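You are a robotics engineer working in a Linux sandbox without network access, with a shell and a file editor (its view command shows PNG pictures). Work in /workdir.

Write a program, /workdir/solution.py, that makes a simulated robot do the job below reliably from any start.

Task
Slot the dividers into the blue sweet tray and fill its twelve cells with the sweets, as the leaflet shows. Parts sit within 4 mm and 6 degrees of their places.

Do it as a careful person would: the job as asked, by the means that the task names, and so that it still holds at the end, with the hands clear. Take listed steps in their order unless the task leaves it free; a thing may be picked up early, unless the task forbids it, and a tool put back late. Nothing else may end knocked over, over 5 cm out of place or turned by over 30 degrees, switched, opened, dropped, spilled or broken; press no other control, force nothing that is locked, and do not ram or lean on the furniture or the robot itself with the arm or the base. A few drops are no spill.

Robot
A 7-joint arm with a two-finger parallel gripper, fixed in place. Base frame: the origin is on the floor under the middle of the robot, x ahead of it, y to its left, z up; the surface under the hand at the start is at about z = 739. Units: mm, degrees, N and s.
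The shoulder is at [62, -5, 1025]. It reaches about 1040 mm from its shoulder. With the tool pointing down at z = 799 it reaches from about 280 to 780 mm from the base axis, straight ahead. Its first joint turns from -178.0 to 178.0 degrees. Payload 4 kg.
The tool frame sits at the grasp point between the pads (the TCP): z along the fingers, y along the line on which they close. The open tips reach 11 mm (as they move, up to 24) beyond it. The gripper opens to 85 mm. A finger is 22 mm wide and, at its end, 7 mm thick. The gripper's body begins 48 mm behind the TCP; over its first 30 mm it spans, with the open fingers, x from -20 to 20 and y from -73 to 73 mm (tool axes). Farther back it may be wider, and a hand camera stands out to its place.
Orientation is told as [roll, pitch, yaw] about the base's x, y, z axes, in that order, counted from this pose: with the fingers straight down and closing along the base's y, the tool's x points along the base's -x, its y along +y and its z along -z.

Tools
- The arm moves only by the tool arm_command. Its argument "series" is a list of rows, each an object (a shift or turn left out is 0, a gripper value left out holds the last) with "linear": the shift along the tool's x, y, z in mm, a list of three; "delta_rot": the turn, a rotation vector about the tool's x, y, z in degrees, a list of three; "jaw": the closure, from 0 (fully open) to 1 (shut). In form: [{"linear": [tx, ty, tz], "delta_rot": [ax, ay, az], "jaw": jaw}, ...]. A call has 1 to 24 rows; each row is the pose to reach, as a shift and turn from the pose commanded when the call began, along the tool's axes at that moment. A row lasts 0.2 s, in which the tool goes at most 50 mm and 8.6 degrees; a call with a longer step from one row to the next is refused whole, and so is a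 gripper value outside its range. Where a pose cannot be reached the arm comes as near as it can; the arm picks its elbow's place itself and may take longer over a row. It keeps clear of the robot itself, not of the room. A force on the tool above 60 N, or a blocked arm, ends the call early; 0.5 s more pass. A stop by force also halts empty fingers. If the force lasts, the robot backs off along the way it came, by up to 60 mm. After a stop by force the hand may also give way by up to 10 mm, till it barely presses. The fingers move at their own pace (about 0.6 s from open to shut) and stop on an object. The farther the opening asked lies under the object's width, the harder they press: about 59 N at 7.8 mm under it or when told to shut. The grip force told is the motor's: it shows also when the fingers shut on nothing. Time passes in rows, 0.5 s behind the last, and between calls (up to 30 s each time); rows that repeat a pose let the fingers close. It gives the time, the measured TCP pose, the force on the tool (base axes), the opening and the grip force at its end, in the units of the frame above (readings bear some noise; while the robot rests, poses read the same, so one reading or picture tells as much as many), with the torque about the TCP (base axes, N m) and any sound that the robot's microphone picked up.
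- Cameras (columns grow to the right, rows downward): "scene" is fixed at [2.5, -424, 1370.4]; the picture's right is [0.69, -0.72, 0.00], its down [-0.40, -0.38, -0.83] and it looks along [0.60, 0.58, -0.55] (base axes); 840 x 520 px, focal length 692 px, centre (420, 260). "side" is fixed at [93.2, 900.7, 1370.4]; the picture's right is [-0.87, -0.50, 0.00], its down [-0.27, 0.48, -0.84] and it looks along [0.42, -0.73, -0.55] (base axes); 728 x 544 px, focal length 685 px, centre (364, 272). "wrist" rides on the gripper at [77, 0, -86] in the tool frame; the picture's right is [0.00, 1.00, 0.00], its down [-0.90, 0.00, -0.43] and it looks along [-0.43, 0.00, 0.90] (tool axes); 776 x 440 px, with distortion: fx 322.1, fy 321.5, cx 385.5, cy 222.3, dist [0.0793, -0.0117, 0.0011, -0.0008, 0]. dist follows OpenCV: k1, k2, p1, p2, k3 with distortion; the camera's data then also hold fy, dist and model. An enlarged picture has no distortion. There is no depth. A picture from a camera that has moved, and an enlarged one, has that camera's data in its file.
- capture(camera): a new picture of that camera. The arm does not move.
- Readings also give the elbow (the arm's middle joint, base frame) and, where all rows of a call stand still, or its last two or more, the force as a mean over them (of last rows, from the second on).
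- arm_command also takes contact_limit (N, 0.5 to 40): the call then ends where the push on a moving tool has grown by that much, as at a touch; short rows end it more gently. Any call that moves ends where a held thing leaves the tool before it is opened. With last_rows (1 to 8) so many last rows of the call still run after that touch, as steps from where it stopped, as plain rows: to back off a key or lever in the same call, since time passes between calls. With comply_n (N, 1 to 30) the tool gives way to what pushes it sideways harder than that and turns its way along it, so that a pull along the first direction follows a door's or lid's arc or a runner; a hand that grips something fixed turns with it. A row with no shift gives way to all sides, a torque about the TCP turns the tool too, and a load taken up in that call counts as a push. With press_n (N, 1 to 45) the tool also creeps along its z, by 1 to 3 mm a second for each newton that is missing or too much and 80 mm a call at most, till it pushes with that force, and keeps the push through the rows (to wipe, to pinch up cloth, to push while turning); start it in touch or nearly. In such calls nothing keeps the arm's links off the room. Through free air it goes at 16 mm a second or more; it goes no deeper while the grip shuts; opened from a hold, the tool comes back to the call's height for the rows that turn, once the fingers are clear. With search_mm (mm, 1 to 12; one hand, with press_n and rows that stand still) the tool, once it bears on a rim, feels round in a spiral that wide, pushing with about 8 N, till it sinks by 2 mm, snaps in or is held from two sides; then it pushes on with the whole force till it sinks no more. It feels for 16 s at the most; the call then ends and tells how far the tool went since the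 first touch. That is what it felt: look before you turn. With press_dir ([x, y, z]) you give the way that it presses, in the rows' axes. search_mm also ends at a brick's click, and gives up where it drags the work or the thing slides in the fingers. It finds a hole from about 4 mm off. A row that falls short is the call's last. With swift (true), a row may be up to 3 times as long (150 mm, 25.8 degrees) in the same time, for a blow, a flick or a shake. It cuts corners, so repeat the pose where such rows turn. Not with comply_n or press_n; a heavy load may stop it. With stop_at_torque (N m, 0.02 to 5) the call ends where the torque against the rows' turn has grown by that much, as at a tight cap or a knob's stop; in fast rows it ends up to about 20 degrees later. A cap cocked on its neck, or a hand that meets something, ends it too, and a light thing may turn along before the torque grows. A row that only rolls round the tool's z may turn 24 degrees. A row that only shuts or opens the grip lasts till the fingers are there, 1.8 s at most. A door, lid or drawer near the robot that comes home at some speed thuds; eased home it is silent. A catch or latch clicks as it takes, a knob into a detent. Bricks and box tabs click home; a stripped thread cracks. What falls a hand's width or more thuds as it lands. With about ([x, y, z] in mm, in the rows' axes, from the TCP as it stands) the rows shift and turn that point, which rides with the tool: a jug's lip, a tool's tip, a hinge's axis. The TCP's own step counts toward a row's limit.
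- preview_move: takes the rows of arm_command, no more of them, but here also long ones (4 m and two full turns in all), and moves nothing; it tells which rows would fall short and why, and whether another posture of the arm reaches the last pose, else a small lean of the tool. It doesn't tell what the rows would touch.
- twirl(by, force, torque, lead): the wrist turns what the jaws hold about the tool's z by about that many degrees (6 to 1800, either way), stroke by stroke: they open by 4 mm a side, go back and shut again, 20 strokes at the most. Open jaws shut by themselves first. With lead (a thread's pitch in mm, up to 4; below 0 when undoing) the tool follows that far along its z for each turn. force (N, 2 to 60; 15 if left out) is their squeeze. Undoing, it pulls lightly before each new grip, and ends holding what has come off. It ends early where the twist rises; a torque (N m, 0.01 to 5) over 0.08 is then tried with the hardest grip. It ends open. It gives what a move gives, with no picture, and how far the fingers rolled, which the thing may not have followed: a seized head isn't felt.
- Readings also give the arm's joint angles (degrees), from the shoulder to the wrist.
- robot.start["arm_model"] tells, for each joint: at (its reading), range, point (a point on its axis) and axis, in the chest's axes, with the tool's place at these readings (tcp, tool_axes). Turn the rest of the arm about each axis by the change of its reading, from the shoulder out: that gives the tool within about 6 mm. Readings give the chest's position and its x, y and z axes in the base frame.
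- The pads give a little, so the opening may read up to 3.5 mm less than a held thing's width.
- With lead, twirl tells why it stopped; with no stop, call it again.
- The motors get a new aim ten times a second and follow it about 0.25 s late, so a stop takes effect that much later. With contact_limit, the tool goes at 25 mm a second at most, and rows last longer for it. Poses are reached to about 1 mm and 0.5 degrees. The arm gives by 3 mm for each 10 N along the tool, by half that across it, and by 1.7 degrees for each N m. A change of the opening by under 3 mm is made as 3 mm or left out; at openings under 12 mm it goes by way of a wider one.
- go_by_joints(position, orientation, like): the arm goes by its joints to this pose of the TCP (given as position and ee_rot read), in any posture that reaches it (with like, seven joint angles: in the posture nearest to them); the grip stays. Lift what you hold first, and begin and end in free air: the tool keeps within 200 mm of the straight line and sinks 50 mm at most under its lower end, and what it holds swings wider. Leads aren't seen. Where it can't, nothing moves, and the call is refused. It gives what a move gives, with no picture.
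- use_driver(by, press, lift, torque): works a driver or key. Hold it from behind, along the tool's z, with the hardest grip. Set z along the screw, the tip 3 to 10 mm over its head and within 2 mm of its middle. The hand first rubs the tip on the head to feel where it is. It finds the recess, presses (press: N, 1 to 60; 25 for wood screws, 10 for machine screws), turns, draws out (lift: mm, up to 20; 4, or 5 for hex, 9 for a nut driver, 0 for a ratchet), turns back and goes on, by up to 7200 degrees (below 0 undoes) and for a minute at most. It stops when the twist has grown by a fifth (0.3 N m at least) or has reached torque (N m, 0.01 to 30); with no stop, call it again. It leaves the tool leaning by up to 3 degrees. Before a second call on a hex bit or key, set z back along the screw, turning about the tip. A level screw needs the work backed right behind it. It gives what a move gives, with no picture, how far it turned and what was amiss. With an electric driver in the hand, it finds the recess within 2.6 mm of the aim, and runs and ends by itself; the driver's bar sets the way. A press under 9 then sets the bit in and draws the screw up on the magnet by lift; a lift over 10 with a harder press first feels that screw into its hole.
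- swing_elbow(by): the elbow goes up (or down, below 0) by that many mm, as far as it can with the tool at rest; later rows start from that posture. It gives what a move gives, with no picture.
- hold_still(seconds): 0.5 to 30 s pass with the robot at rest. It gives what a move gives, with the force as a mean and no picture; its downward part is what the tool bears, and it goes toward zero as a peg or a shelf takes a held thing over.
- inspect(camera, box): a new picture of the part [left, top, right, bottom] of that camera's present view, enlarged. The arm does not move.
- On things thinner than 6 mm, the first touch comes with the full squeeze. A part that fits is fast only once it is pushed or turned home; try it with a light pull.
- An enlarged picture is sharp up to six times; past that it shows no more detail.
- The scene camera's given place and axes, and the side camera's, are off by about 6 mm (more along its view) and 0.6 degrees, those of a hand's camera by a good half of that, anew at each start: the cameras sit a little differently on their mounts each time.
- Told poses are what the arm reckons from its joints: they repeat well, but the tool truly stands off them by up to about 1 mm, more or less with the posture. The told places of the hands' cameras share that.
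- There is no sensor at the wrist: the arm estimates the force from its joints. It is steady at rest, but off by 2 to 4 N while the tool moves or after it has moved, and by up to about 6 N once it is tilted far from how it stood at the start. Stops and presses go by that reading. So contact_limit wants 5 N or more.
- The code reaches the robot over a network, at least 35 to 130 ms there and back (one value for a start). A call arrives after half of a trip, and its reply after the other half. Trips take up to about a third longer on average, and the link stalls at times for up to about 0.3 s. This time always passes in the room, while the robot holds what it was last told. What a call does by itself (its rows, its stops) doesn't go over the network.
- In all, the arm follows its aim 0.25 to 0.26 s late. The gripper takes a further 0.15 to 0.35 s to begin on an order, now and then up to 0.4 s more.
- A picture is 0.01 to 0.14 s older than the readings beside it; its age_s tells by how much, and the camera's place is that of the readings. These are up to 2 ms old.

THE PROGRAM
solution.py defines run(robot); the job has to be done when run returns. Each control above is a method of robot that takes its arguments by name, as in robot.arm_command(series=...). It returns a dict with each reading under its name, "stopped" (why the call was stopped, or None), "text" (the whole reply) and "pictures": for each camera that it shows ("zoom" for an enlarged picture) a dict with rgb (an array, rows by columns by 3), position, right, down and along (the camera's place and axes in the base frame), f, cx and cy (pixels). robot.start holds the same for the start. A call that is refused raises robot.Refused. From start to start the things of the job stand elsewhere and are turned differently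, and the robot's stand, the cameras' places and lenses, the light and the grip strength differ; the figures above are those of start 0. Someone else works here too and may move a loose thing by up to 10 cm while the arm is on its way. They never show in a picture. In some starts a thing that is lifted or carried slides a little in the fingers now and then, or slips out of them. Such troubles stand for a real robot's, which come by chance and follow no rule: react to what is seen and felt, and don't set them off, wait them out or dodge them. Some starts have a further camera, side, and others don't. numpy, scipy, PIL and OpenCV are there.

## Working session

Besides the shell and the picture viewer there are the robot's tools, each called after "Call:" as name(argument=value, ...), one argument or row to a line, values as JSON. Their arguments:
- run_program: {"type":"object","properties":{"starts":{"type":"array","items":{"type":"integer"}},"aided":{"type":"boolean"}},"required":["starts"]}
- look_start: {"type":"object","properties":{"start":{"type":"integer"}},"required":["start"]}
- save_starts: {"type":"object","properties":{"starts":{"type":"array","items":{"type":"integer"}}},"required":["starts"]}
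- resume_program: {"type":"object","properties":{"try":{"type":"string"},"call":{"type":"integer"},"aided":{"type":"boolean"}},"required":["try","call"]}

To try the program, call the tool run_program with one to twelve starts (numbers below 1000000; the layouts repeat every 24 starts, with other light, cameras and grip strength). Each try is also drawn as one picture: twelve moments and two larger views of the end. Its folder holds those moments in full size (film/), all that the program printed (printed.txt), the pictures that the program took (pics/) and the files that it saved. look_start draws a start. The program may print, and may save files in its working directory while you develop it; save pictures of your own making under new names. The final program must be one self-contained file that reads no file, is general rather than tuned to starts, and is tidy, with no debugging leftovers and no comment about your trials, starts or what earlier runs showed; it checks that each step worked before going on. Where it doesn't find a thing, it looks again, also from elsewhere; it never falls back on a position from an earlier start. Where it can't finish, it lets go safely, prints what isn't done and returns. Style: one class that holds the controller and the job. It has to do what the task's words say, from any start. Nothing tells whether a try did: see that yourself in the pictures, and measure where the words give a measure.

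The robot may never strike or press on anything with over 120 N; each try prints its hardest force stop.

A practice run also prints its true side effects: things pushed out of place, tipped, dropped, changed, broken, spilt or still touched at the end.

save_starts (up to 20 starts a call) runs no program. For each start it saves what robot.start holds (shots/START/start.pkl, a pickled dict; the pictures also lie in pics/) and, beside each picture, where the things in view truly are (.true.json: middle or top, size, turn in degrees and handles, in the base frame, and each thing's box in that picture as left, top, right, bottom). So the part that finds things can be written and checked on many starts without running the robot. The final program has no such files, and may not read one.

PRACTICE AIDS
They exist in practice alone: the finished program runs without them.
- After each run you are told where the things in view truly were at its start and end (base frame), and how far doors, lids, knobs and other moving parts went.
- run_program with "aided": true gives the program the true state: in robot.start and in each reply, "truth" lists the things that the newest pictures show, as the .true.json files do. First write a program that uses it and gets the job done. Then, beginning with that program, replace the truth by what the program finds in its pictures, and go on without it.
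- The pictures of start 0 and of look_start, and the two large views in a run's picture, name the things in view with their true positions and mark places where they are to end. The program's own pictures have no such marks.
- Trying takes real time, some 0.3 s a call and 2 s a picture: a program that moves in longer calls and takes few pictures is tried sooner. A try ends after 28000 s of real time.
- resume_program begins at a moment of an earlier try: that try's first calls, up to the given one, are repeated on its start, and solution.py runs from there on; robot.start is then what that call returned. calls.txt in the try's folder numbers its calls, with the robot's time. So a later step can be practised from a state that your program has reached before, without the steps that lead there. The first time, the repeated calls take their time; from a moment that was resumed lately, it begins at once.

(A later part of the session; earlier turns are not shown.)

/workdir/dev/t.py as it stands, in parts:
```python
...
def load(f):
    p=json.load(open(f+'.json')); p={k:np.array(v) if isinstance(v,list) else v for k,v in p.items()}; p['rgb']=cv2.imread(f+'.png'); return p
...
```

Call:
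run_program(
  starts=[36,37,38,39,40,41,42,43,44,45,46,47],
  aided=true,
)

```text
start 36: the program ran to its end; ended at 51 s after 43 calls; force stops 0; side effects: none; picture: runs/010_start36/film.png
truly, at the start (base frame, mm): blue sweet tray middle [655.0, 106.0, 763.0], turned -92.0 degrees; long divider middle [501.0, 113.0, 767.0], turned -93.0 degrees; long divider middle [530.0, 112.0, 767.0], turned -93.0 degrees; short divider middle [414.0, 117.0, 767.0], turned -93.0 degrees; short divider middle [443.0, 116.0, 767.0], turned -93.0 degrees; short divider middle [472.0, 114.0, 767.0], turned -93.0 degrees; coconut tart middle [821.0, 384.0, 759.0], turned -150.0 degrees; coconut drop middle [685.0, 317.0, 762.0], turned 64.0 degrees; pink coconut square middle [422.0, 336.0, 762.0], turned 95.0 degrees; coconut tart middle [794.0, 280.0, 759.0], turned 159.0 degrees; pink coconut square middle [522.0, 315.0, 762.0], turned 121.0 degrees; tamarind ball middle [594.0, 319.0, 763.0], turned -87.0 degrees; tamarind ball middle [410.0, -158.0, 763.0], turned -23.0 degrees; pink coconut square middle [624.0, -71.0, 762.0], turned 66.0 degrees; coconut tart middle [409.0, -69.0, 759.0], turned -151.0 degrees; pink coconut square middle [495.0, -225.0, 762.0], turned 89.0 degrees
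truly, at the end (base frame, mm): blue sweet tray middle [655.0, 106.0, 763.0], turned -92.0 degrees; long divider middle [501.0, 113.0, 767.0], turned -93.0 degrees; long divider middle [530.0, 112.0, 767.0], turned -93.0 degrees; short divider middle [414.0, 117.0, 767.0], turned -93.0 degrees; short divider middle [443.0, 116.0, 767.0], turned -93.0 degrees; short divider middle [472.0, 114.0, 767.0], turned -93.0 degrees; coconut tart middle [821.0, 384.0, 759.0], turned -150.0 degrees; coconut drop middle [685.0, 317.0, 762.0], turned 64.0 degrees; pink coconut square middle [422.0, 336.0, 762.0], turned 95.0 degrees; coconut tart middle [794.0, 280.0, 759.0], turned 159.0 degrees; pink coconut square middle [522.0, 315.0, 762.0], turned 121.0 degrees; tamarind ball middle [594.0, 319.0, 763.0], turned -87.0 degrees; tamarind ball middle [410.0, -158.0, 763.0], turned -23.0 degrees; pink coconut square middle [624.0, -71.0, 762.0], turned 66.0 degrees; coconut tart middle [409.0, -69.0, 759.0], turned -151.0 degrees; pink coconut square middle [495.0, -225.0, 762.0], turned 89.0 degrees
42

start 37: the program ran to its end; ended at 50 s after 43 calls; force stops 0; side effects: none; picture: runs/010_start37/film.png
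truly, at the start (base frame, mm): blue sweet tray middle [753.0, 132.0, 753.0], turned -101.0 degrees; long divider middle [574.0, 164.0, 757.0], turned -89.0 degrees; long divider middle [603.0, 165.0, 757.0], turned -89.0 degrees; short divider middle [487.0, 163.0, 757.0], turned -89.0 degrees; short divider middle [516.0, 163.0, 757.0], turned -89.0 degrees; short divider middle [545.0, 164.0, 757.0], turned -89.0 degrees; coconut tart middle [523.0, 375.0, 749.0], turned -5.0 degrees; coconut drop middle [786.0, 426.0, 752.0], turned -180.0 degrees; pink coconut square middle [623.0, 351.0, 752.0], turned -161.0 degrees; coconut tart middle [848.0, 338.0, 749.0], turned 18.0 degrees; pink coconut square middle [514.0, 460.0, 752.0], turned 87.0 degrees; tamarind ball middle [699.0, 412.0, 753.0], turned -62.0 degrees; tamarind ball middle [721.0, -172.0, 753.0], turned -92.0 degrees; pink coconut square middle [523.0, -172.0, 752.0], turned -68.0 degrees; coconut tart middle [478.0, 23.0, 749.0], turned -58.0 degrees; pink coconut square middle [799.0, -92.0, 752.0], turned -155.0 degrees
truly, at the end (base frame, mm): blue sweet tray middle [753.0, 132.0, 753.0], turned -101.0 degrees; long divider middle [574.0, 164.0, 757.0], turned -89.0 degrees; long divider middle [603.0, 165.0, 757.0], turned -89.0 degrees; short divider middle [487.0, 163.0, 757.0], turned -89.0 degrees; short divider middle [516.0, 163.0, 757.0], turned -89.0 degrees; short divider middle [545.0, 164.0, 757.0], turned -89.0 degrees; coconut tart middle [523.0, 375.0, 749.0], turned -5.0 degrees; coconut drop middle [786.0, 426.0, 752.0], turned -180.0 degrees; pink coconut square middle [623.0, 351.0, 752.0], turned -161.0 degrees; coconut tart middle [848.0, 338.0, 749.0], turned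 18.0 degrees; pink coconut square middle [514.0, 460.0, 752.0], turned 87.0 degrees; tamarind ball middle [699.0, 412.0, 753.0], turned -62.0 degrees; tamarind ball middle [721.0, -172.0, 753.0], turned -92.0 degrees; pink coconut square middle [523.0, -172.0, 752.0], turned -68.0 degrees; coconut tart middle [478.0, 23.0, 749.0], turned -58.0 degrees; pink coconut square middle [799.0, -92.0, 752.0], turned -155.0 degrees
41

start 38: the program ran to its end; ended at 51 s after 43 calls; force stops 0; side effects: none; picture: runs/010_start38/film.png
truly, at the start (base frame, mm): blue sweet tray middle [626.0, 393.0, 745.0], turned -74.0 degrees; long divider middle [435.0, 387.0, 749.0], turned -73.0 degrees; long divider middle [463.0, 395.0, 749.0], turned -73.0 degrees; short divider middle [352.0, 362.0, 749.0], turned -73.0 degrees; short divider middle [380.0, 370.0, 749.0], turned -73.0 degrees; short divider middle [408.0, 378.0, 749.0], turned -73.0 degrees; coconut tart middle [424.0, 635.0, 741.0], turned 43.0 degrees; coconut drop middle [354.0, 606.0, 744.0], turned -91.0 degrees; pink coconut square middle [411.0, 548.0, 744.0], turned 11.0 degrees; coconut tart middle [622.0, 678.0, 741.0], turned 86.0 degrees; pink coconut square middle [553.0, 577.0, 744.0], turned 48.0 degrees; tamarind ball middle [631.0, 761.0, 745.0], turned 102.0 degrees; tamarind ball middle [524.0, 213.0, 745.0], turned 29.0 degrees; pink coconut square middle [518.0, 118.0, 744.0], turned 170.0 degrees; coconut tart middle [431.0, 160.0, 741.0], turned -20.0 degrees; pink coconut square middle [544.0, 44.0, 744.0], turned 152.0 degrees
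truly, at the end (base frame, mm): blue sweet tray middle [626.0, 393.0, 745.0], turned -74.0 degrees; long divider middle [435.0, 387.0, 749.0], turned -73.0 degrees; long divider middle [463.0, 395.0, 749.0], turned -73.0 degrees; short divider middle [352.0, 362.0, 749.0], turned -73.0 degrees; short divider middle [380.0, 370.0, 749.0], turned -73.0 degrees; short divider middle [408.0, 378.0, 749.0], turned -73.0 degrees; coconut tart middle [424.0, 635.0, 741.0], turned 43.0 degrees; coconut drop middle [354.0, 606.0, 744.0], turned -91.0 degrees; pink coconut square middle [411.0, 548.0, 744.0], turned 11.0 degrees; coconut tart middle [622.0, 678.0, 741.0], turned 86.0 degrees; pink coconut square middle [553.0, 577.0, 744.0], turned 48.0 degrees; tamarind ball middle [631.0, 761.0, 745.0], turned 102.0 degrees; tamarind ball middle [524.0, 213.0, 745.0], turned 29.0 degrees; pink coconut square middle [518.0, 118.0, 744.0], turned 170.0 degrees; coconut tart middle [431.0, 160.0, 741.0], turned -20.0 degrees; pink coconut square middle [544.0, 44.0, 744.0], turned 152.0 degrees
43

start 39: the program ran to its end; ended at 48 s after 44 calls; force stops 0; side effects: none; picture: runs/010_start39/film.png
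truly, at the start (base frame, mm): blue sweet tray middle [603.0, 377.0, 747.0], turned -79.0 degrees; long divider middle [431.0, 286.0, 751.0], turned -71.0 degrees; long divider middle [458.0, 295.0, 751.0], turned -71.0 degrees; short divider middle [348.0, 258.0, 751.0], turned -71.0 degrees; short divider middle [376.0, 267.0, 751.0], turned -71.0 degrees; short divider middle [403.0, 276.0, 751.0], turned -71.0 degrees; coconut tart middle [324.0, 483.0, 743.0], turned -68.0 degrees; coconut drop middle [435.0, 521.0, 746.0], turned -126.0 degrees; pink coconut square middle [296.0, 559.0, 746.0], turned 148.0 degrees; coconut tart middle [568.0, 638.0, 743.0], turned -27.0 degrees; pink coconut square middle [624.0, 571.0, 746.0], turned 66.0 degrees; tamarind ball middle [498.0, 570.0, 747.0], turned -52.0 degrees; tamarind ball middle [506.0, -5.0, 747.0], turned -81.0 degrees; pink coconut square middle [522.0, 77.0, 746.0], turned -125.0 degrees; coconut tart middle [398.0, 113.0, 743.0], turned 44.0 degrees; pink coconut square middle [662.0, 114.0, 746.0], turned -18.0 degrees
truly, at the end (base frame, mm): blue sweet tray middle [603.0, 377.0, 747.0], turned -79.0 degrees; long divider middle [431.0, 286.0, 751.0], turned -71.0 degrees; long divider middle [458.0, 295.0, 751.0], turned -71.0 degrees; short divider middle [348.0, 258.0, 751.0], turned -71.0 degrees; short divider middle [376.0, 267.0, 751.0], turned -71.0 degrees; short divider middle [403.0, 276.0, 751.0], turned -71.0 degrees; coconut tart middle [324.0, 483.0, 743.0], turned -68.0 degrees; coconut drop middle [435.0, 521.0, 746.0], turned -126.0 degrees; pink coconut square middle [296.0, 559.0, 746.0], turned 148.0 degrees; coconut tart middle [568.0, 638.0, 743.0], turned -27.0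 degrees; pink coconut square middle [624.0, 571.0, 746.0], turned 66.0 degrees; tamarind ball middle [498.0, 570.0, 747.0], turned -52.0 degrees; tamarind ball middle [506.0, -5.0, 747.0], turned -81.0 degrees; pink coconut square middle [522.0, 77.0, 746.0], turned -125.0 degrees; coconut tart middle [398.0, 113.0, 743.0], turned 44.0 degrees; pink coconut square middle [662.0, 114.0, 746.0], turned -18.0 degrees
43

start 40: the program ran to its end; ended at 52 s after 43 calls; force stops 0; side effects: none; picture: runs/010_start40/film.png
truly, at the start (base frame, mm): blue sweet tray middle [670.0, -37.0, 755.0], turned -102.0 degrees; long divider middle [520.0, 12.0, 759.0], turned -106.0 degrees; long divider middle [548.0, 4.0, 759.0], turned -106.0 degrees; short divider middle [437.0, 35.0, 759.0], turned -106.0 degrees; short divider middle [465.0, 27.0, 759.0], turned -106.0 degrees; short divider middle [492.0, 19.0, 759.0], turned -106.0 degrees; coconut tart middle [463.0, 170.0, 751.0], turned 74.0 degrees; coconut drop middle [892.0, 202.0, 754.0], turned -68.0 degrees; pink coconut square middle [528.0, 173.0, 754.0], turned 179.0 degrees; coconut tart middle [642.0, 254.0, 751.0], turned -148.0 degrees; pink coconut square middle [529.0, 245.0, 754.0], turned 160.0 degrees; tamarind ball middle [746.0, 162.0, 755.0], turned -56.0 degrees; tamarind ball middle [614.0, -299.0, 755.0], turned -51.0 degrees; pink coconut square middle [673.0, -205.0, 754.0], turned -97.0 degrees; coconut tart middle [385.0, -205.0, 751.0], turned 98.0 degrees; pink coconut square middle [685.0, -278.0, 754.0], turned -99.0 degrees
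truly, at the end (base frame, mm): blue sweet tray middle [670.0, -37.0, 755.0], turned -102.0 degrees; long divider middle [520.0, 12.0, 759.0], turned -106.0 degrees; long divider middle [548.0, 4.0, 759.0], turned -106.0 degrees; short divider middle [437.0, 35.0, 759.0], turned -106.0 degrees; short divider middle [465.0, 27.0, 759.0], turned -106.0 degrees; short divider middle [492.0, 19.0, 759.0], turned -106.0 degrees; coconut tart middle [463.0, 170.0, 751.0], turned 74.0 degrees; coconut drop middle [892.0, 202.0, 754.0], turned -68.0 degrees; pink coconut square middle [528.0, 173.0, 754.0], turned 179.0 degrees; coconut tart middle [642.0, 254.0, 751.0], turned -148.0 degrees; pink coconut square middle [529.0, 245.0, 754.0], turned 160.0 degrees; tamarind ball middle [746.0, 162.0, 755.0], turned -56.0 degrees; tamarind ball middle [614.0, -299.0, 755.0], turned -51.0 degrees; pink coconut square middle [673.0, -205.0, 754.0], turned -97.0 degrees; coconut tart middle [385.0, -205.0, 751.0], turned 98.0 degrees; pink coconut square middle [685.0, -278.0, 754.0], turned -99.0 degrees
46

start 41: the program ran to its end; ended at 49 s after 43 calls; force stops 0; side effects: none; picture: runs/010_start41/film.png
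truly, at the start (base frame, mm): blue sweet tray middle [608.0, 387.0, 764.0], turned -78.0 degrees; long divider middle [447.0, 382.0, 768.0], turned -78.0 degrees; long divider middle [476.0, 389.0, 768.0], turned -78.0 degrees; short divider middle [362.0, 364.0, 768.0], turned -78.0 degrees; short divider middle [391.0, 370.0, 768.0], turned -78.0 degrees; short divider middle [419.0, 376.0, 768.0], turned -78.0 degrees; coconut tart middle [318.0, 655.0, 760.0], turned 152.0 degrees; coconut drop middle [513.0, 588.0, 763.0], turned -27.0 degrees; pink coconut square middle [346.0, 571.0, 763.0], turned 15.0 degrees; coconut tart middle [507.0, 704.0, 760.0], turned -105.0 degrees; pink coconut square middle [439.0, 590.0, 763.0], turned -152.0 degrees; tamarind ball middle [582.0, 628.0, 764.0], turned -82.0 degrees; tamarind ball middle [385.0, 203.0, 764.0], turned -135.0 degrees; pink coconut square middle [761.0, 232.0, 763.0], turned 63.0 degrees; coconut tart middle [474.0, 78.0, 760.0], turned 140.0 degrees; pink coconut square middle [453.0, 193.0, 763.0], turned 81.0 degrees
truly, at the end (base frame, mm): blue sweet tray middle [608.0, 387.0, 764.0], turned -78.0 degrees; long divider middle [447.0, 382.0, 768.0], turned -78.0 degrees; long divider middle [476.0, 389.0, 768.0], turned -78.0 degrees; short divider middle [362.0, 364.0, 768.0], turned -78.0 degrees; short divider middle [391.0, 370.0, 768.0], turned -78.0 degrees; short divider middle [419.0, 376.0, 768.0], turned -78.0 degrees; coconut tart middle [318.0, 655.0, 760.0], turned 152.0 degrees; coconut drop middle [513.0, 588.0, 763.0], turned -27.0 degrees; pink coconut square middle [346.0, 571.0, 763.0], turned 15.0 degrees; coconut tart middle [507.0, 704.0, 760.0], turned -105.0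 degrees; pink coconut square middle [439.0, 590.0, 763.0], turned -152.0 degrees; tamarind ball middle [582.0, 628.0, 764.0], turned -82.0 degrees; tamarind ball middle [385.0, 203.0, 764.0], turned -135.0 degrees; pink coconut square middle [761.0, 232.0, 763.0], turned 63.0 degrees; coconut tart middle [474.0, 78.0, 760.0], turned 140.0 degrees; pink coconut square middle [453.0, 193.0, 763.0], turned 81.0 degrees
42

start 42: the program ran to its end; ended at 50 s after 44 calls; force stops 0; side effects: none; picture: runs/010_start42/film.png
truly, at the start (base frame, mm): blue sweet tray middle [749.0, 83.0, 756.0], turned -94.0 degrees; long divider middle [594.0, 95.0, 760.0], turned -94.0 degrees; long divider middle [622.0, 93.0, 760.0], turned -94.0 degrees; short divider middle [507.0, 102.0, 760.0], turned -94.0 degrees; short divider middle [536.0, 99.0, 760.0], turned -94.0 degrees; short divider middle [565.0, 97.0, 760.0], turned -94.0 degrees; coconut tart middle [688.0, 343.0, 752.0], turned 5.0 degrees; coconut drop middle [866.0, 371.0, 755.0], turned 29.0 degrees; pink coconut square middle [704.0, 260.0, 755.0], turned -177.0 degrees; coconut tart middle [598.0, 301.0, 752.0], turned -98.0 degrees; pink coconut square middle [503.0, 298.0, 755.0], turned -34.0 degrees; tamarind ball middle [818.0, 305.0, 756.0], turned -86.0 degrees; tamarind ball middle [674.0, -203.0, 756.0], turned -23.0 degrees; pink coconut square middle [828.0, -154.0, 755.0], turned 167.0 degrees; coconut tart middle [566.0, -79.0, 752.0], turned -167.0 degrees; pink coconut square middle [735.0, -216.0, 755.0], turned 166.0 degrees
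truly, at the end (base frame, mm): blue sweet tray middle [749.0, 83.0, 756.0], turned -94.0 degrees; long divider middle [594.0, 95.0, 760.0], turned -94.0 degrees; long divider middle [622.0, 93.0, 760.0], turned -94.0 degrees; short divider middle [507.0, 102.0, 760.0], turned -94.0 degrees; short divider middle [536.0, 99.0, 760.0], turned -94.0 degrees; short divider middle [565.0, 97.0, 760.0], turned -94.0 degrees; coconut tart middle [688.0, 343.0, 752.0], turned 5.0 degrees; coconut drop middle [866.0, 371.0, 755.0], turned 29.0 degrees; pink coconut square middle [704.0, 260.0, 755.0], turned -177.0 degrees; coconut tart middle [598.0, 301.0, 752.0], turned -98.0 degrees; pink coconut square middle [503.0, 298.0, 755.0], turned -34.0 degrees; tamarind ball middle [818.0, 305.0, 756.0], turned -86.0 degrees; tamarind ball middle [674.0, -203.0, 756.0], turned -23.0 degrees; pink coconut square middle [828.0, -154.0, 755.0], turned 167.0 degrees; coconut tart middle [566.0, -79.0, 752.0], turned -167.0 degrees; pink coconut square middle [735.0, -216.0, 755.0], turned 166.0 degrees
41

start 43: the program ran to its end; ended at 43 s after 42 calls; force stops 0; side effects: none; picture: runs/010_start43/film.png
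truly, at the start (base frame, mm): blue sweet tray middle [430.0, 569.0, 749.0], turned 1.0 degrees; long divider middle [419.0, 387.0, 753.0], turned -5.0 degrees; long divider middle [422.0, 416.0, 753.0], turned -5.0 degrees; short divider middle [411.0, 300.0, 753.0], turned -5.0 degrees; short divider middle [413.0, 329.0, 753.0], turned -5.0 degrees; short divider middle [416.0, 358.0, 753.0], turned -5.0 degrees; coconut tart middle [132.0, 370.0, 745.0], turned 175.0 degrees; coconut drop middle [249.0, 296.0, 748.0], turned -176.0 degrees; pink coconut square middle [180.0, 688.0, 748.0], turned -27.0 degrees; coconut tart middle [223.0, 564.0, 745.0], turned 57.0 degrees; pink coconut square middle [214.0, 355.0, 748.0], turned -79.0 degrees; tamarind ball middle [257.0, 472.0, 749.0], turned -105.0 degrees; tamarind ball middle [590.0, 400.0, 749.0], turned -56.0 degrees; pink coconut square middle [653.0, 545.0, 748.0], turned 150.0 degrees; coconut tart middle [639.0, 625.0, 745.0], turned 56.0 degrees; pink coconut square middle [633.0, 476.0, 748.0], turned -51.0 degrees
truly, at the end (base frame, mm): blue sweet tray middle [430.0, 569.0, 749.0], turned 1.0 degrees; long divider middle [419.0, 387.0, 753.0], turned -5.0 degrees; long divider middle [422.0, 416.0, 753.0], turned -5.0 degrees; short divider middle [411.0, 300.0, 753.0], turned -5.0 degrees; short divider middle [413.0, 329.0, 753.0], turned -5.0 degrees; short divider middle [416.0, 358.0, 753.0], turned -5.0 degrees; coconut tart middle [132.0, 370.0, 745.0], turned 175.0 degrees; coconut drop middle [249.0, 296.0, 748.0], turned -176.0 degrees; pink coconut square middle [180.0, 688.0, 748.0], turned -27.0 degrees; coconut tart middle [223.0, 564.0, 745.0], turned 57.0 degrees; pink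 coconut square middle [214.0, 355.0, 748.0], turned -79.0 degrees; tamarind ball middle [257.0, 472.0, 749.0], turned -105.0 degrees; tamarind ball middle [590.0, 400.0, 749.0], turned -56.0 degrees; pink coconut square middle [653.0, 545.0, 748.0], turned 150.0 degrees; coconut tart middle [639.0, 625.0, 745.0], turned 56.0 degrees; pink coconut square middle [633.0, 476.0, 748.0], turned -51.0 degrees
40

start 44: the program ran to its end; ended at 52 s after 44 calls; force stops 0; side effects: none; picture: runs/010_start44/film.png
truly, at the start (base frame, mm): blue sweet tray middle [738.0, 155.0, 754.0], turned -102.0 degrees; long divider middle [563.0, 169.0, 758.0], turned -104.0 degrees; long divider middle [591.0, 161.0, 758.0], turned -104.0 degrees; short divider middle [479.0, 190.0, 758.0], turned -104.0 degrees; short divider middle [507.0, 183.0, 758.0], turned -104.0 degrees; short divider middle [535.0, 176.0, 758.0], turned -104.0 degrees; coconut tart middle [939.0, 294.0, 750.0], turned -44.0 degrees; coconut drop middle [625.0, 334.0, 753.0], turned -176.0 degrees; pink coconut square middle [533.0, 362.0, 752.0], turned 66.0 degrees; coconut tart middle [716.0, 373.0, 750.0], turned 169.0 degrees; pink coconut square middle [564.0, 463.0, 752.0], turned -32.0 degrees; tamarind ball middle [872.0, 347.0, 754.0], turned -39.0 degrees; tamarind ball middle [655.0, -2.0, 754.0], turned -172.0 degrees; pink coconut square middle [502.0, -42.0, 752.0], turned 43.0 degrees; coconut tart middle [767.0, -60.0, 750.0], turned -8.0 degrees; pink coconut square middle [700.0, -153.0, 752.0], turned -20.0 degrees
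truly, at the end (base frame, mm): blue sweet tray middle [738.0, 155.0, 754.0], turned -102.0 degrees; long divider middle [563.0, 169.0, 758.0], turned -104.0 degrees; long divider middle [591.0, 161.0, 758.0], turned -104.0 degrees; short divider middle [479.0, 190.0, 758.0], turned -104.0 degrees; short divider middle [507.0, 183.0, 758.0], turned -104.0 degrees; short divider middle [535.0, 176.0, 758.0], turned -104.0 degrees; coconut tart middle [939.0, 294.0, 750.0], turned -44.0 degrees; coconut drop middle [625.0, 334.0, 753.0], turned -176.0 degrees; pink coconut square middle [533.0, 362.0, 752.0], turned 66.0 degrees; coconut tart middle [716.0, 373.0, 750.0], turned 169.0 degrees; pink coconut square middle [564.0, 463.0, 752.0], turned -32.0 degrees; tamarind ball middle [872.0, 347.0, 754.0], turned -39.0 degrees; tamarind ball middle [655.0, -2.0, 754.0], turned -172.0 degrees; pink coconut square middle [502.0, -42.0, 752.0], turned 43.0 degrees; coconut tart middle [767.0, -60.0, 750.0], turned -8.0 degrees; pink coconut square middle [700.0, -153.0, 752.0], turned -20.0 degrees
45

start 45: the program ran to its end; ended at 52 s after 43 calls; force stops 0; side effects: none; picture: runs/010_start45/film.png
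truly, at the start (base frame, mm): blue sweet tray middle [614.0, 164.0, 760.0], turned -90.0 degrees; long divider middle [446.0, 133.0, 764.0], turned -83.0 degrees; long divider middle [474.0, 136.0, 764.0], turned -83.0 degrees; short divider middle [359.0, 122.0, 764.0], turned -83.0 degrees; short divider middle [388.0, 125.0, 764.0], turned -83.0 degrees; short divider middle [417.0, 129.0, 764.0], turned -83.0 degrees; coconut tart middle [381.0, 411.0, 756.0], turned -155.0 degrees; coconut drop middle [519.0, 408.0, 759.0], turned 108.0 degrees; pink coconut square middle [466.0, 324.0, 759.0], turned 57.0 degrees; coconut tart middle [774.0, 389.0, 756.0], turned -95.0 degrees; pink coconut square middle [389.0, 341.0, 759.0], turned 111.0 degrees; tamarind ball middle [670.0, 429.0, 760.0], turned -36.0 degrees; tamarind ball middle [423.0, -124.0, 760.0], turned 22.0 degrees; pink coconut square middle [404.0, -45.0, 759.0], turned -89.0 degrees; coconut tart middle [331.0, -130.0, 756.0], turned 44.0 degrees; pink coconut square middle [658.0, -96.0, 759.0], turned 118.0 degrees
truly, at the end (base frame, mm): blue sweet tray middle [614.0, 164.0, 760.0], turned -90.0 degrees; long divider middle [446.0, 133.0, 764.0], turned -83.0 degrees; long divider middle [474.0, 136.0, 764.0], turned -83.0 degrees; short divider middle [359.0, 122.0, 764.0], turned -83.0 degrees; short divider middle [388.0, 125.0, 764.0], turned -83.0 degrees; short divider middle [417.0, 129.0, 764.0], turned -83.0 degrees; coconut tart middle [381.0, 411.0, 756.0], turned -155.0 degrees; coconut drop middle [519.0, 408.0, 759.0], turned 108.0 degrees; pink coconut square middle [466.0, 324.0, 759.0], turned 57.0 degrees; coconut tart middle [774.0, 389.0, 756.0], turned -95.0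 degrees; pink coconut square middle [389.0, 341.0, 759.0], turned 111.0 degrees; tamarind ball middle [670.0, 429.0, 760.0], turned -36.0 degrees; tamarind ball middle [423.0, -124.0, 760.0], turned 22.0 degrees; pink coconut square middle [404.0, -45.0, 759.0], turned -89.0 degrees; coconut tart middle [331.0, -130.0, 756.0], turned 44.0 degrees; pink coconut square middle [658.0, -96.0, 759.0], turned 118.0 degrees
44

start 46: the program ran to its end; ended at 45 s after 43 calls; force stops 0; side effects: none; picture: runs/010_start46/film.png
truly, at the start (base frame, mm): blue sweet tray middle [602.0, 311.0, 758.0], turned -43.0 degrees; long divider middle [451.0, 223.0, 762.0], turned -34.0 degrees; long divider middle [468.0, 247.0, 762.0], turned -34.0 degrees; short divider middle [403.0, 151.0, 762.0], turned -34.0 degrees; short divider middle [419.0, 175.0, 762.0], turned -34.0 degrees; short divider middle [435.0, 199.0, 762.0], turned -34.0 degrees; coconut tart middle [261.0, 290.0, 754.0], turned 125.0 degrees; coconut drop middle [303.0, 349.0, 757.0], turned -125.0 degrees; pink coconut square middle [549.0, 610.0, 756.0], turned 154.0 degrees; coconut tart middle [400.0, 515.0, 754.0], turned -117.0 degrees; pink coconut square middle [482.0, 544.0, 756.0], turned -88.0 degrees; tamarind ball middle [430.0, 436.0, 758.0], turned -149.0 degrees; tamarind ball middle [747.0, 100.0, 758.0], turned -41.0 degrees; pink coconut square middle [822.0, 213.0, 756.0], turned -93.0 degrees; coconut tart middle [656.0, 10.0, 754.0], turned 48.0 degrees; pink coconut square middle [659.0, 129.0, 756.0], turned 25.0 degrees
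truly, at the end (base frame, mm): blue sweet tray middle [602.0, 311.0, 758.0], turned -43.0 degrees; long divider middle [451.0, 223.0, 762.0], turned -34.0 degrees; long divider middle [468.0, 247.0, 762.0], turned -34.0 degrees; short divider middle [403.0, 151.0, 762.0], turned -34.0 degrees; short divider middle [419.0, 175.0, 762.0], turned -34.0 degrees; short divider middle [435.0, 199.0, 762.0], turned -34.0 degrees; coconut tart middle [261.0, 290.0, 754.0], turned 125.0 degrees; coconut drop middle [303.0, 349.0, 757.0], turned -125.0 degrees; pink coconut square middle [549.0, 610.0, 756.0], turned 154.0 degrees; coconut tart middle [400.0, 515.0, 754.0], turned -117.0 degrees; pink coconut square middle [482.0, 544.0, 756.0], turned -88.0 degrees; tamarind ball middle [430.0, 436.0, 758.0], turned -149.0 degrees; tamarind ball middle [747.0, 100.0, 758.0], turned -41.0 degrees; pink coconut square middle [822.0, 213.0, 756.0], turned -93.0 degrees; coconut tart middle [656.0, 10.0, 754.0], turned 48.0 degrees; pink coconut square middle [659.0, 129.0, 756.0], turned 25.0 degrees
39

start 47: the program ran to its end; ended at 49 s after 43 calls; force stops 0; side effects: none; picture: runs/010_start47/film.png
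truly, at the start (base frame, mm): blue sweet tray middle [686.0, 30.0, 751.0], turned -103.0 degrees; long divider middle [520.0, 61.0, 755.0], turned -101.0 degrees; long divider middle [549.0, 55.0, 755.0], turned -101.0 degrees; short divider middle [435.0, 77.0, 755.0], turned -101.0 degrees; short divider middle [463.0, 71.0, 755.0], turned -101.0 degrees; short divider middle [492.0, 66.0, 755.0], turned -101.0 degrees; coconut tart middle [623.0, 339.0, 747.0], turned -25.0 degrees; coconut drop middle [719.0, 209.0, 750.0], turned 90.0 degrees; pink coconut square middle [712.0, 292.0, 750.0], turned -164.0 degrees; coconut tart middle [556.0, 246.0, 747.0], turned -87.0 degrees; pink coconut square middle [918.0, 281.0, 750.0], turned 25.0 degrees; tamarind ball middle [638.0, 222.0, 751.0], turned 25.0 degrees; tamarind ball middle [660.0, -278.0, 751.0], turned -81.0 degrees; pink coconut square middle [689.0, -179.0, 750.0], turned -158.0 degrees; coconut tart middle [420.0, -95.0, 747.0], turned -2.0 degrees; pink coconut square middle [378.0, -183.0, 750.0], turned 23.0 degrees
truly, at the end (base frame, mm): blue sweet tray middle [686.0, 30.0, 751.0], turned -103.0 degrees; long divider middle [520.0, 61.0, 755.0], turned -101.0 degrees; long divider middle [549.0, 55.0, 755.0], turned -101.0 degrees; short divider middle [435.0, 77.0, 755.0], turned -101.0 degrees; short divider middle [463.0, 71.0, 755.0], turned -101.0 degrees; short divider middle [492.0, 66.0, 755.0], turned -101.0 degrees; coconut tart middle [623.0, 339.0, 747.0], turned -25.0 degrees; coconut drop middle [719.0, 209.0, 750.0], turned 90.0 degrees; pink coconut square middle [712.0, 292.0, 750.0], turned -164.0 degrees; coconut tart middle [556.0, 246.0, 747.0], turned -87.0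 degrees; pink coconut square middle [918.0, 281.0, 750.0], turned 25.0 degrees; tamarind ball middle [638.0, 222.0, 751.0], turned 25.0 degrees; tamarind ball middle [660.0, -278.0, 751.0], turned -81.0 degrees; pink coconut square middle [689.0, -179.0, 750.0], turned -158.0 degrees; coconut tart middle [420.0, -95.0, 747.0], turned -2.0 degrees; pink coconut square middle [378.0, -183.0, 750.0], turned 23.0 degrees
43
```

```bash
cd /workdir; mkdir -p data; for d in runs/009_start* runs/010_start*; do cp $d/data.pkl data/${d##*start}.pkl; done; ls -la data | head -5; grep -l stopped runs/009*/log.txt runs/010*/log.txt
```

```text
total 553736
drwxr-xr-x 2 agent agent     4096 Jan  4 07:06 .
drwxr-xr-x 8 agent agent     4096 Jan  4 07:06 ..
-rw-r--r-- 1 agent agent 23624803 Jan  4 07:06 0.pkl
-rw-r--r-- 1 agent agent 23624803 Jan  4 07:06 1.pkl
```

```bash
cd /workdir; cat > dev/vis.py <<'E'
import cv2
import numpy as np
from scipy import ndimage
from scipy.optimize import least_squares
from scipy.spatial.transform import Rotation

UP = np.array([0.0, 0.0, 1.0])
TRAY_HALF = np.array([125.0, 94.5])
TRAY_HEIGHT = 30.0
RIM_RADIUS = 1.3

def unit(angle):
    a = np.radians(angle)
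    return np.stack([np.cos(a), np.sin(a), np.zeros_like(a)], -1)

def bearing(vector):
    return float(np.degrees(np.arctan2(vector[1], vector[0])))

def wrap(angle, period=360.0):
    return (angle + period / 2) % period - period / 2

def tip_reach(opening):
    return np.sqrt(57.15 ** 2 - (opening / 2 - 4.9) ** 2) - 32.7

def project(view, points):
    local = (np.asarray(points, float) - view["eye"]) @ view["axes"]
    depth = np.maximum(local[..., 2], 1e-3)
    x, y = local[..., 0] / depth, local[..., 1] / depth
    k1, k2, p1, p2, k3 = view["dist"]
    r2 = np.minimum(x * x + y * y, 2.5)
    radial = 1 + r2 * (k1 + r2 * (k2 + r2 * k3))
    xd = x * radial + 2 * p1 * x * y + p2 * (r2 + 2 * x * x)
    yd = y * radial + 2 * p2 * x * y + p1 * (r2 + 2 * y * y)
    pixels = np.stack([xd, yd], -1) * view["focal"] + view["centre"]
    pixels[r2 >= 2.5] = -1e4
    return pixels

def sample(view, points):
    pixels = project(view, points).astype(np.float32)
    flat = pixels.reshape(-1, pixels.shape[-2], 2)
    colours = cv2.remap(view["rgb"], flat, None, cv2.INTER_LINEAR, borderValue=(np.nan,) * 3)
    return colours.reshape(pixels.shape[:-1] + (3,))

def make_view(picture, mount=None, hand=None):
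    view = {"rgb": picture["rgb"].astype(np.float32), "eye": np.array(picture["position"], float),
            "axes": Rotation.from_matrix(np.column_stack([picture[k] for k in ("right", "down", "along")])).as_matrix(),
            "focal": np.array([picture["f"], picture.get("fy", picture["f"])]),
            "centre": np.array([picture["cx"], picture["cy"]]) - 0.5,
            "dist": picture.get("dist", np.zeros(5))}
    if mount is not None:
        view["eye"] = view["eye"] + view["axes"] @ mount[:3]
        view["axes"] = view["axes"] @ Rotation.from_rotvec(mount[3:], degrees=True).as_matrix()
    if hand is not None:
        position, axes, opening = hand
        hidden = np.zeros(view["rgb"].shape[:2], np.uint8)
        w, tip = opening / 2, tip_reach(opening)
        m = 1.0 if mount is not None else 6.0
        parts = ([(11, w, tip), (11, w + 9, tip), (11, w, tip - 38), (11, w + 11, tip - 38)],
                 [(14, w, tip - 36), (14, w + 27, tip - 32), (20, w / 2 + 56, -60), (20, 8, -60), (20, w, tip - 50)],
                 [(20, 0, -46), (20, 40, -46), (20, 0, -60), (20, 40, -60)])
        for part in parts:
            for side in (-1, 1):
                corners = [(sx * (x + m), side * (y + dy), z + m) for x, y, z in part for sx in (-1, 1) for dy in (-m, m)]
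                local = (position + np.array(corners) @ axes.T - view["eye"]) @ view["axes"]
                xy = local[:, :2] / local[:, 2:]
                r2 = np.minimum((xy ** 2).sum(1, keepdims=True), 2.5)
                pixels = xy * (1 + r2 * (view["dist"][0] + r2 * view["dist"][1])) * view["focal"] + view["centre"]
                cv2.fillConvexPoly(hidden, cv2.convexHull(pixels.round().astype(np.int32)), 1)
        view["rgb"][hidden > 0] = np.nan
    return view

def grid(centre, heading, half, step):
    """rows run along heading, columns along heading-90"""
    a = np.arange(-half[0], half[0] + step / 2, step)
    b = np.arange(-half[1], half[1] + step / 2, step)
    return centre + a[None, :, None] * unit(heading - 90.0) + b[:, None, None] * unit(heading)

def blueness(rgb):
    return (rgb[..., 2] - rgb[..., 0]) / (rgb[..., 2] + rgb[..., 0] + 20)

def spot_tray(view, rim, shoulder):
    points = grid(np.array([shoulder[0] + 400, shoulder[1], rim]), 0.0, (1000, 700), 2.0)
    blue = np.nan_to_num(blueness(sample(view, points)), nan=-1)
    best = (60, None)
    for level in (0.05, 0.12, 0.2, 0.3):
        mask = cv2.morphologyEx((blue > level).astype(np.uint8), cv2.MORPH_CLOSE, np.ones((3, 3)))
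        for outline in cv2.findContours(mask, cv2.RETR_EXTERNAL, cv2.CHAIN_APPROX_SIMPLE)[0]:
            xy = points[outline[:, 0, 1], outline[:, 0, 0], :2].astype(np.float32)
            centre, size, angle = cv2.minAreaRect(xy)
            if min(size) < 150: continue
            fill = cv2.contourArea(cv2.convexHull(xy)) / np.prod(size)
            misfit = np.abs(np.sort(size)[::-1] - 2 * TRAY_HALF - 10).max() + 200 * (1 - fill)
            if misfit < best[0]:
                centre = np.array([*centre, rim])
                out = bearing(centre - shoulder)
                best = misfit, (centre, out + wrap(angle + 90 * (size[0] > size[1]) - out, 180))
    return best[1], best[0]

def rim_points(view, centre, heading, reach):
    """rim: centre z = table"""
    offsets = np.arange(-reach - 3, reach + 3.01, 0.25)
    found, sides = [], []
    for side in range(4):
        normal, along = unit(heading + 90.0 * side), unit(heading + 90.0 * side + 90)
        half, length = TRAY_HALF[1 - side % 2], TRAY_HALF[side % 2]
        if (view["eye"] - centre) @ normal > half - 3: continue
        base = centre + TRAY_HEIGHT * UP + half * normal + np.arange(-length + 9, length - 8, 2.0)[:, None] * along
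        rgb = sample(view, base[:, None] + offsets[:, None] * normal)
        slope = -ndimage.gaussian_filter1d(rgb[..., 2] - rgb[..., 0], 2.0, axis=1, order=1, truncate=3)
        blue = blueness(rgb)
        inner, outer = np.roll(blue, 7, 1), np.roll(blue, -10, 1)
        score = np.where((inner > 0.02) & (outer < 0.12) & (inner - outer > 0.12), np.nan_to_num(slope), 0)
        score[:, :12] = score[:, -12:] = 0
        rows, k = np.arange(len(base)), np.clip(score.argmax(1), 1, len(offsets) - 2)
        a, b, c = slope[rows, k - 1], slope[rows, k], slope[rows, k + 1]
        good = (score[rows, k] > 0.8) & (b >= a) & (b > c)
        shift = offsets[k[good]] + 0.125 * (a - c)[good] / (a - 2 * b + c)[good]
        found.append(base[good] + shift[:, None] * normal)
        sides.append(np.full(good.sum(), side))
    return np.concatenate(found) - view["eye"], np.concatenate(sides)

def rim_misfit(eye, rays, sides, centre, heading):
    normal = unit(heading + 90.0 * sides)
    out, down = (rays * normal).sum(1), -rays[:, 2]
    a = (centre - eye) @ normal.T + TRAY_HALF[1 - sides % 2] - RIM_RADIUS
    b = eye[2] - (centre[2] + TRAY_HEIGHT - RIM_RADIUS)
    return (b * out - a * down) / np.hypot(out, down) - RIM_RADIUS

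def fit_tray(view, centre, heading, reaches=(10, 3), free_height=False):
    x = np.array([*centre, heading]); prior = x.copy()
    weight = np.array([0.05, 0.05, 0.01 if free_height else 30, 0.05])
    for reach in reaches:
        rays, sides = rim_points(view, x[:3], x[3], reach)
        if len(sides) < 30: return None
        x = least_squares(lambda x: np.r_[rim_misfit(view["eye"], rays, sides, x[:3], x[3]), (x - prior) * weight], x, loss="soft_l1", f_scale=0.2).x
    r = rim_misfit(view["eye"], rays, sides, x[:3], x[3])
    keep = np.abs(r) < 0.7
    return x[:3], x[3], rays[keep], sides[keep], r

def solve_mount(views, fits):
    local = [fit[2] @ view["axes"] for view, fit in zip(views, fits)]
    def misfit(x):
        turn = Rotation.from_rotvec(x[7:10], degrees=True).as_matrix()
        parts = [x[4:7] / 3.0, x[7:10] / 0.35, x[10:] / 0.3]
        for i, (view, fit, rays) in enumerate(zip(views, fits, local)):
            eye = view["eye"] + view["axes"] @ x[4:7] + x[10 + 3 * i:13 + 3 * i]
            parts.append(rim_misfit(eye, rays @ (view["axes"] @ turn).T, fit[3], x[:3], x[3]) / 0.5)
        return np.concatenate(parts)
    x = least_squares(misfit, np.r_[fits[0][0], fits[0][1], np.zeros(6 + 3 * len(views))]).x
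    return x
E
cat > dev/t_cal.py <<'E'
import sys,pickle,glob,time; sys.path.insert(0,'dev')
from vis import *
np.set_printoptions(precision=2,suppress=True,linewidth=200)
SH=np.array([60,0,1025.]); S=list(range(12))+list(range(36,48)); out={}
for s in S:
    d=pickle.load(open(f'data/{s}.pkl','rb')); T=d['truth'][0]; tc=np.array(T['centre'])-[0,0,15]
    sc=pickle.load(open(f'shots/{s%24}/start.pkl','rb'))['pictures']
    e=[]
    for cam in ('scene','side'):
        r,m=spot_tray(make_view(sc[cam]),769,SH); e.append(None if r is None else (int(np.linalg.norm((r[0]-tc)[:2])),int(r[1]-T['yaw']-90),int(m)))
    V=[make_view(p,None,(p['tcp'],p['R'],p['opening'])) for p in d['pics'] if p['tag']=='cal']
    r,m=spot_tray(V[0],769,SH)
    f0=fit_tray(V[0],r[0]-[0,0,30],r[1],(14,4),True)
    F=[fit_tray(v,f0[0],f0[1],(14,3),True) for v in V]
    x=solve_mount(V,F); out[s]=x
    print(s,e,int(m),[len(f[3]) for f in F],'rms',np.round(np.mean([np.median(np.abs(f[4])) for f in F]),2),'err',x[:3]-tc,round(x[3]-90-T['yaw'],1),'m',x[4:10],'res',np.abs(x[10:]).max().round(2))
pickle.dump(out,open('data/cal.pkl','wb'))
cv2.imwrite('dev/a.png',np.nan_to_num(np.vstack([make_view(p,x[4:10],(p['tcp'],p['R'],p['opening']))['rgb'] for p in (d['pics'][1],d['pics'][11])]),nan=255)[:,:,::-1])
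E
time python3 dev/t_cal.py
```

```text
0 [(19, 0, 15), (28, 0, 9)] 17 [376, 356, 357, 237, 246] rms 0.11 err [ 0.45 -0.4   0.23] 0.1 m [ 2.74  3.36 -4.29 -0.51 -0.18 -0.07] res 0.49
1 [(30, 0, 11), (8, 0, 6)] 21 [364, 288, 353, 343, 299] rms 0.05 err [-0.3   0.08 -0.72] -0.1 m [-0.48 -1.85 -3.24  0.14 -0.13 -0.09] res 0.42
2 [(13, 0, 11), (13, 0, 11)] 11 [368, 352, 354, 227, 308] rms 0.07 err [ 0.31  0.1  -0.1 ] 0.4 m [ 0.38  0.56  2.17 -0.18  0.08  0.42] res 0.31
3 [(7, 0, 13), (2, 0, 8)] 6 [363, 342, 353, 333, 305] rms 0.07 err [-0.73 -0.86 -0.19] -0.6 m [ 1.89 -2.06  3.01 -0.05  0.04  0.32] res 0.31
4 [(11, 0, 7), (7, 0, 7)] 15 [365, 364, 333, 278, 200] rms 0.06 err [-0.68  0.31 -0.63] -0.3 m [-1.99  0.73  3.57  0.13  0.02  0.  ] res 0.5
5 [(4, 0, 6), (5, 0, 15)] 16 [370, 355, 353, 340, 242] rms 0.07 err [ 0.24 -0.76 -0.21] 0.0 m [-1.31  2.54 -1.87  0.2  -0.03  0.35] res 0.28
6 [(14, 0, 10), (23, 0, 8)] 22 [373, 358, 354, 342, 242] rms 0.07 err [-0.45 -1.53 -0.68] 0.3 m [-2.61  3.79 -3.37  0.04 -0.18  0.18] res 0.25
7 [(22, 0, 8), (3, 0, 13)] 16 [374, 181, 356, 288, 246] rms 0.07 err [-0.98  0.26 -0.03] 0.2 m [-2.1   5.86 -1.9   0.21  0.26 -0.04] res 0.59
8 [(4, 0, 21), (3, 0, 10)] 6 [366, 356, 343, 299, 265] rms 0.05 err [ 0.11 -0.31 -0.14] -0.5 m [ 1.69 -0.11  0.91 -0.01 -0.18  0.06] res 0.3
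9 [(11, 0, 9), (7, 0, 4)] 11 [370, 340, 352, 322, 304] rms 0.08 err [ 1.67 -1.33  0.06] -0.2 m [ 0.1  -0.59 -1.63 -0.15 -0.02 -0.09] res 0.64
10 [(14, 0, 10), (7, 0, 3)] 9 [363, 283, 353, 339, 302] rms 0.05 err [ 0.17  0.55 -0.12] 0.4 m [ 2.33 -2.06  1.52  0.03  0.04 -0.03] res 0.23
11 [(16, -1, 10), (9, 0, 22)] 11 [368, 352, 353, 344, 304] rms 0.06 err [ 0.45  0.3  -0.48] -0.6 m [ 0.32 -0.63 -2.08 -0.06 -0.14  0.07] res 0.21
36 [(22, 0, 11), (7, 0, 7)] 6 [367, 352, 354, 229, 309] rms 0.09 err [ 0.55 -0.3  -0.26] -0.0 m [ 1.05  0.68  3.43 -0.3  -0.17  0.05] res 0.25
37 [(27, 0, 10), (11, 0, 11)] 23 [369, 174, 354, 347, 303] rms 0.09 err [-0.23 -1.19 -0.57] -0.3 m [ 2.71  0.7  -7.2   0.17 -0.35 -0.26] res 0.32
38 [(25, 0, 5), (49, 0, 4)] 23 [373, 339, 356, 284, 245] rms 0.1 err [ 0.91  0.59 -0.43] 0.3 m [ 0.48  2.9  -0.81 -0.22  0.26 -0.33] res 0.22
39 [(24, 0, 6), (10, 0, 10)] 25 [369, 336, 353, 347, 302] rms 0.11 err [0.49 0.18 0.08] -0.3 m [-0.05 -2.34 -5.96 -0.39 -0.08  0.08] res 0.41
40 [(18, 0, 8), (7, 0, 8)] 14 [361, 352, 351, 338, 299] rms 0.06 err [-0.57 -0.38  0.09] -0.4 m [ 0.6  -3.87  0.5  -0.07 -0.25  0.05] res 0.2
41 [(1, 0, 8), (18, 0, 9)] 7 [371, 288, 353, 324, 242] rms 0.08 err [ 0.18 -0.43  1.  ] 0.5 m [-2.1   2.7  -2.09  0.16 -0.04 -0.18] res 0.41
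42 [(19, 0, 3), (7, 0, 9)] 13 [369, 343, 354, 342, 305] rms 0.08 err [-0.42  0.76  0.02] -0.3 m [ 0.13  0.93 -0.73 -0.13 -0.28 -0.14] res 0.24
43 [(12, 0, 8), (20, 0, 10)] 24 [371, 355, 161, 349, 240] rms 0.09 err [-0.42  0.51 -0.82] 0.4 m [-1.25  3.2  -5.18  0.4  -0.21 -0.08] res 0.47
44 [(11, 0, 6), (21, 0, 6)] 14 [365, 168, 352, 336, 303] rms 0.05 err [ 0.37 -0.09 -0.16] -0.1 m [-0.46 -1.83  1.08 -0.04  0.01  0.21] res 0.14
45 [(18, 0, 7), (7, 0, 9)] 14 [370, 357, 360, 241, 248] rms 0.09 err [ 0.54  1.36 -0.5 ] 0.6 m [ 0.81  5.03 -5.84 -0.51  0.05 -0.12] res 0.46
46 [(5, 0, 8), (4, 0, 9)] 6 [370, 353, 353, 230, 250] rms 0.1 err [0.12 0.23 0.24] 0.2 m [ 1.12  1.56  6.23 -0.41 -0.34  0.11] res 0.22
47 [(23, 0, 6), (16, 0, 5)] 14 [365, 354, 352, 225, 306] rms 0.07 err [-0.29  0.56  0.01] 0.1 m [-2.25 -1.17  3.96 -0.19 -0.15 -0.24] res 0.28[ WARN:0@8.775] global loadsave.cpp:1063 imwrite_ Unsupported depth image for selected encoder is fallbacked to CV_8U.

real	0m8.985s
user	0m11.020s
sys	0m1.165s
```

View /workdir/dev/a.png

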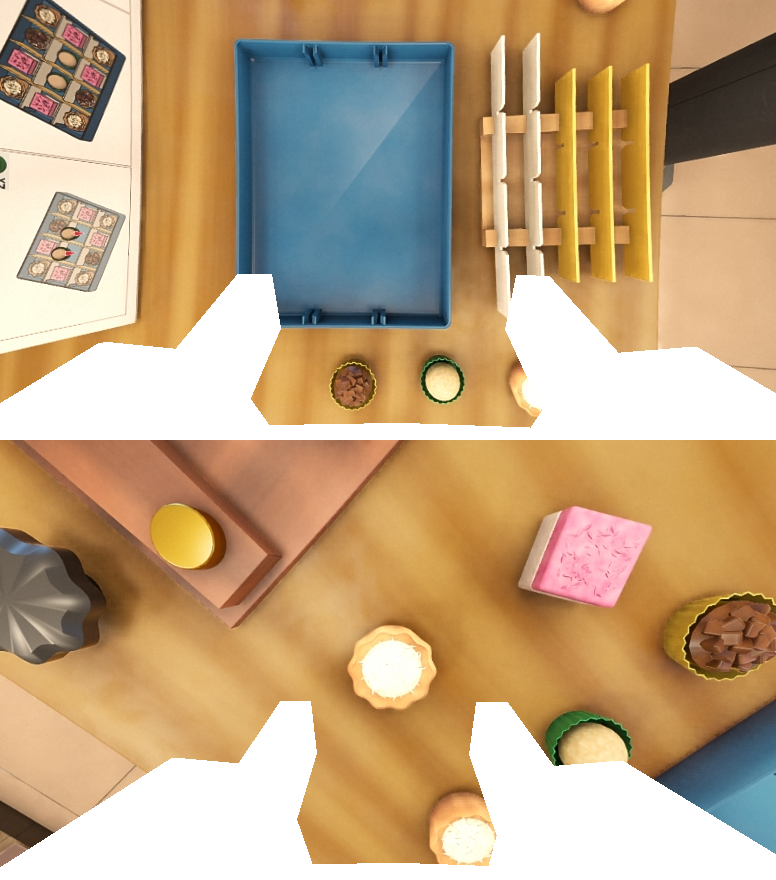

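```bash
cd /workdir
cat > dev/t_pad.py <<'E'
import sys,pickle,glob,time; sys.path.insert(0,'dev')
from vis import *
np.set_printoptions(precision=2,suppress=True,linewidth=200)
cal=pickle.load(open('data/cal.pkl','rb')); ims=[]; res=[]
for s,x in cal.items():
    d=pickle.load(open(f'data/{s}.pkl','rb')); acc=[]
    for p in d['pics']:
        if p['tag'] in('cal','survey'):
            v=make_view(p,x[4:10])
            ys=np.r_[np.arange(-52,-38,0.1),np.arange(38.1,52.05,0.1)]; zs=np.arange(16,-30,-0.2)
            P=p['tcp']+11*p['R'][:,0]+ys[None,:,None]*p['R'][:,1]+zs[:,None,None]*p['R'][:,2]
            acc.append(sample(v,P))
    im=np.mean(acc,0); g=im.mean(2)[70:170].mean(0); e=np.gradient(ndimage.gaussian_filter1d(g,1.5))
    L=(ys[e[:140].argmax()],ys[e[:140].argmin()]); Rr=(ys[145+e[145:].argmax()],ys[145+e[145:].argmin()])
    g=im.mean(2)[:,np.r_[70:85,195:210]].mean(1); e=np.gradient(ndimage.gaussian_filter1d(g,1.5)); zb=zs[150+e[150:].argmin()]
    res.append([(L[0]+L[1]+Rr[0]+Rr[1])/4,(Rr[0]+Rr[1]-L[0]-L[1])/2-p['opening'],zb]); ims.append(im[::2,::2])
res=np.array(res); print(res.T); print(res.mean(0),res.std(0))
cv2.imwrite('dev/a.png',np.vstack([np.hstack(ims[i:i+8]) for i in (0,8,16)])[:,:,::-1].astype(np.uint8))
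E
python3 dev/t_pad.py
```

```text
[[  0.3   -0.25   0.35   0.05  -0.52  -0.17   0.15  -0.35  -0.1    0.15   0.15  -0.32   0.35   0.28  -0.07  -0.45   0.13  -0.25  -0.12   0.08  -0.3    0.35   0.2    0.2 ]
 [ 30.9   31.3   31.4   31.4   30.95  30.95  30.5   31.1   31.1   32.4   31.2   31.95  31.6   31.05  31.35  32.2   30.85  31.1   30.95  30.85  31.8   31.5   31.8   31.3 ]
 [-29.4  -29.2  -26.   -29.2  -26.   -26.4  -26.6  -26.8  -29.   -28.8  -29.2  -29.   -25.4  -25.6  -28.6  -29.2  -26.4  -26.   -26.4  -24.6  -26.2  -25.4  -26.4  -29.2 ]]
[ -0.01  31.31 -27.29] [0.27 0.45 1.58]
```

```bash
cd /workdir; cat > dev/ds.py <<'E'
import sys,pickle,glob,time; sys.path.insert(0,'/workdir/dev')
from vis import *
np.set_printoptions(precision=2,suppress=True,linewidth=200)
cal=pickle.load(open('/workdir/data/cal.pkl','rb'))
def load(s):
    d=pickle.load(open(f'/workdir/data/{s}.pkl','rb')); x=cal[s]
    for p in d['pics']: p['view']=make_view(p,x[4:10],(p['tcp'],p['R'],p['opening']))
    return d,x
def save(name,im): cv2.imwrite(f'/workdir/dev/{name}.png',np.nan_to_num(im,nan=0).clip(0,255).astype(np.uint8)[:,:,::-1])
E
cat > dev/t.py <<'E'
from ds import *
cols=[];racks=[]
for s in cal:
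    d,x=load(s); col=[]
    for p in d['pics']:
        if p['tag'].endswith('_z') and 'thing' in p:
            t=p['thing']; c=np.array([*t['centre'][:2],x[2]+(28 if 'square' in t['name'] else 20)])
            col.append(sample(p['view'],grid(c,bearing(p['R'][:,0]),(32,32),0.5))[::-1])
        if p['tag']=='rack_z': racks.append(cv2.resize(p['rgb'],None,fx=.5,fy=.5,interpolation=cv2.INTER_AREA))
    cols.append(np.vstack([col[i] for i in (3,1,2,5)]))
save('a',np.vstack([np.hstack(cols[:12]),np.hstack(cols[12:])]))
save('b',np.vstack([np.hstack(racks[i:i+4]) for i in range(0,24,4)]))
E
cd dev; python3 t.py
```

```text
(no output)
```

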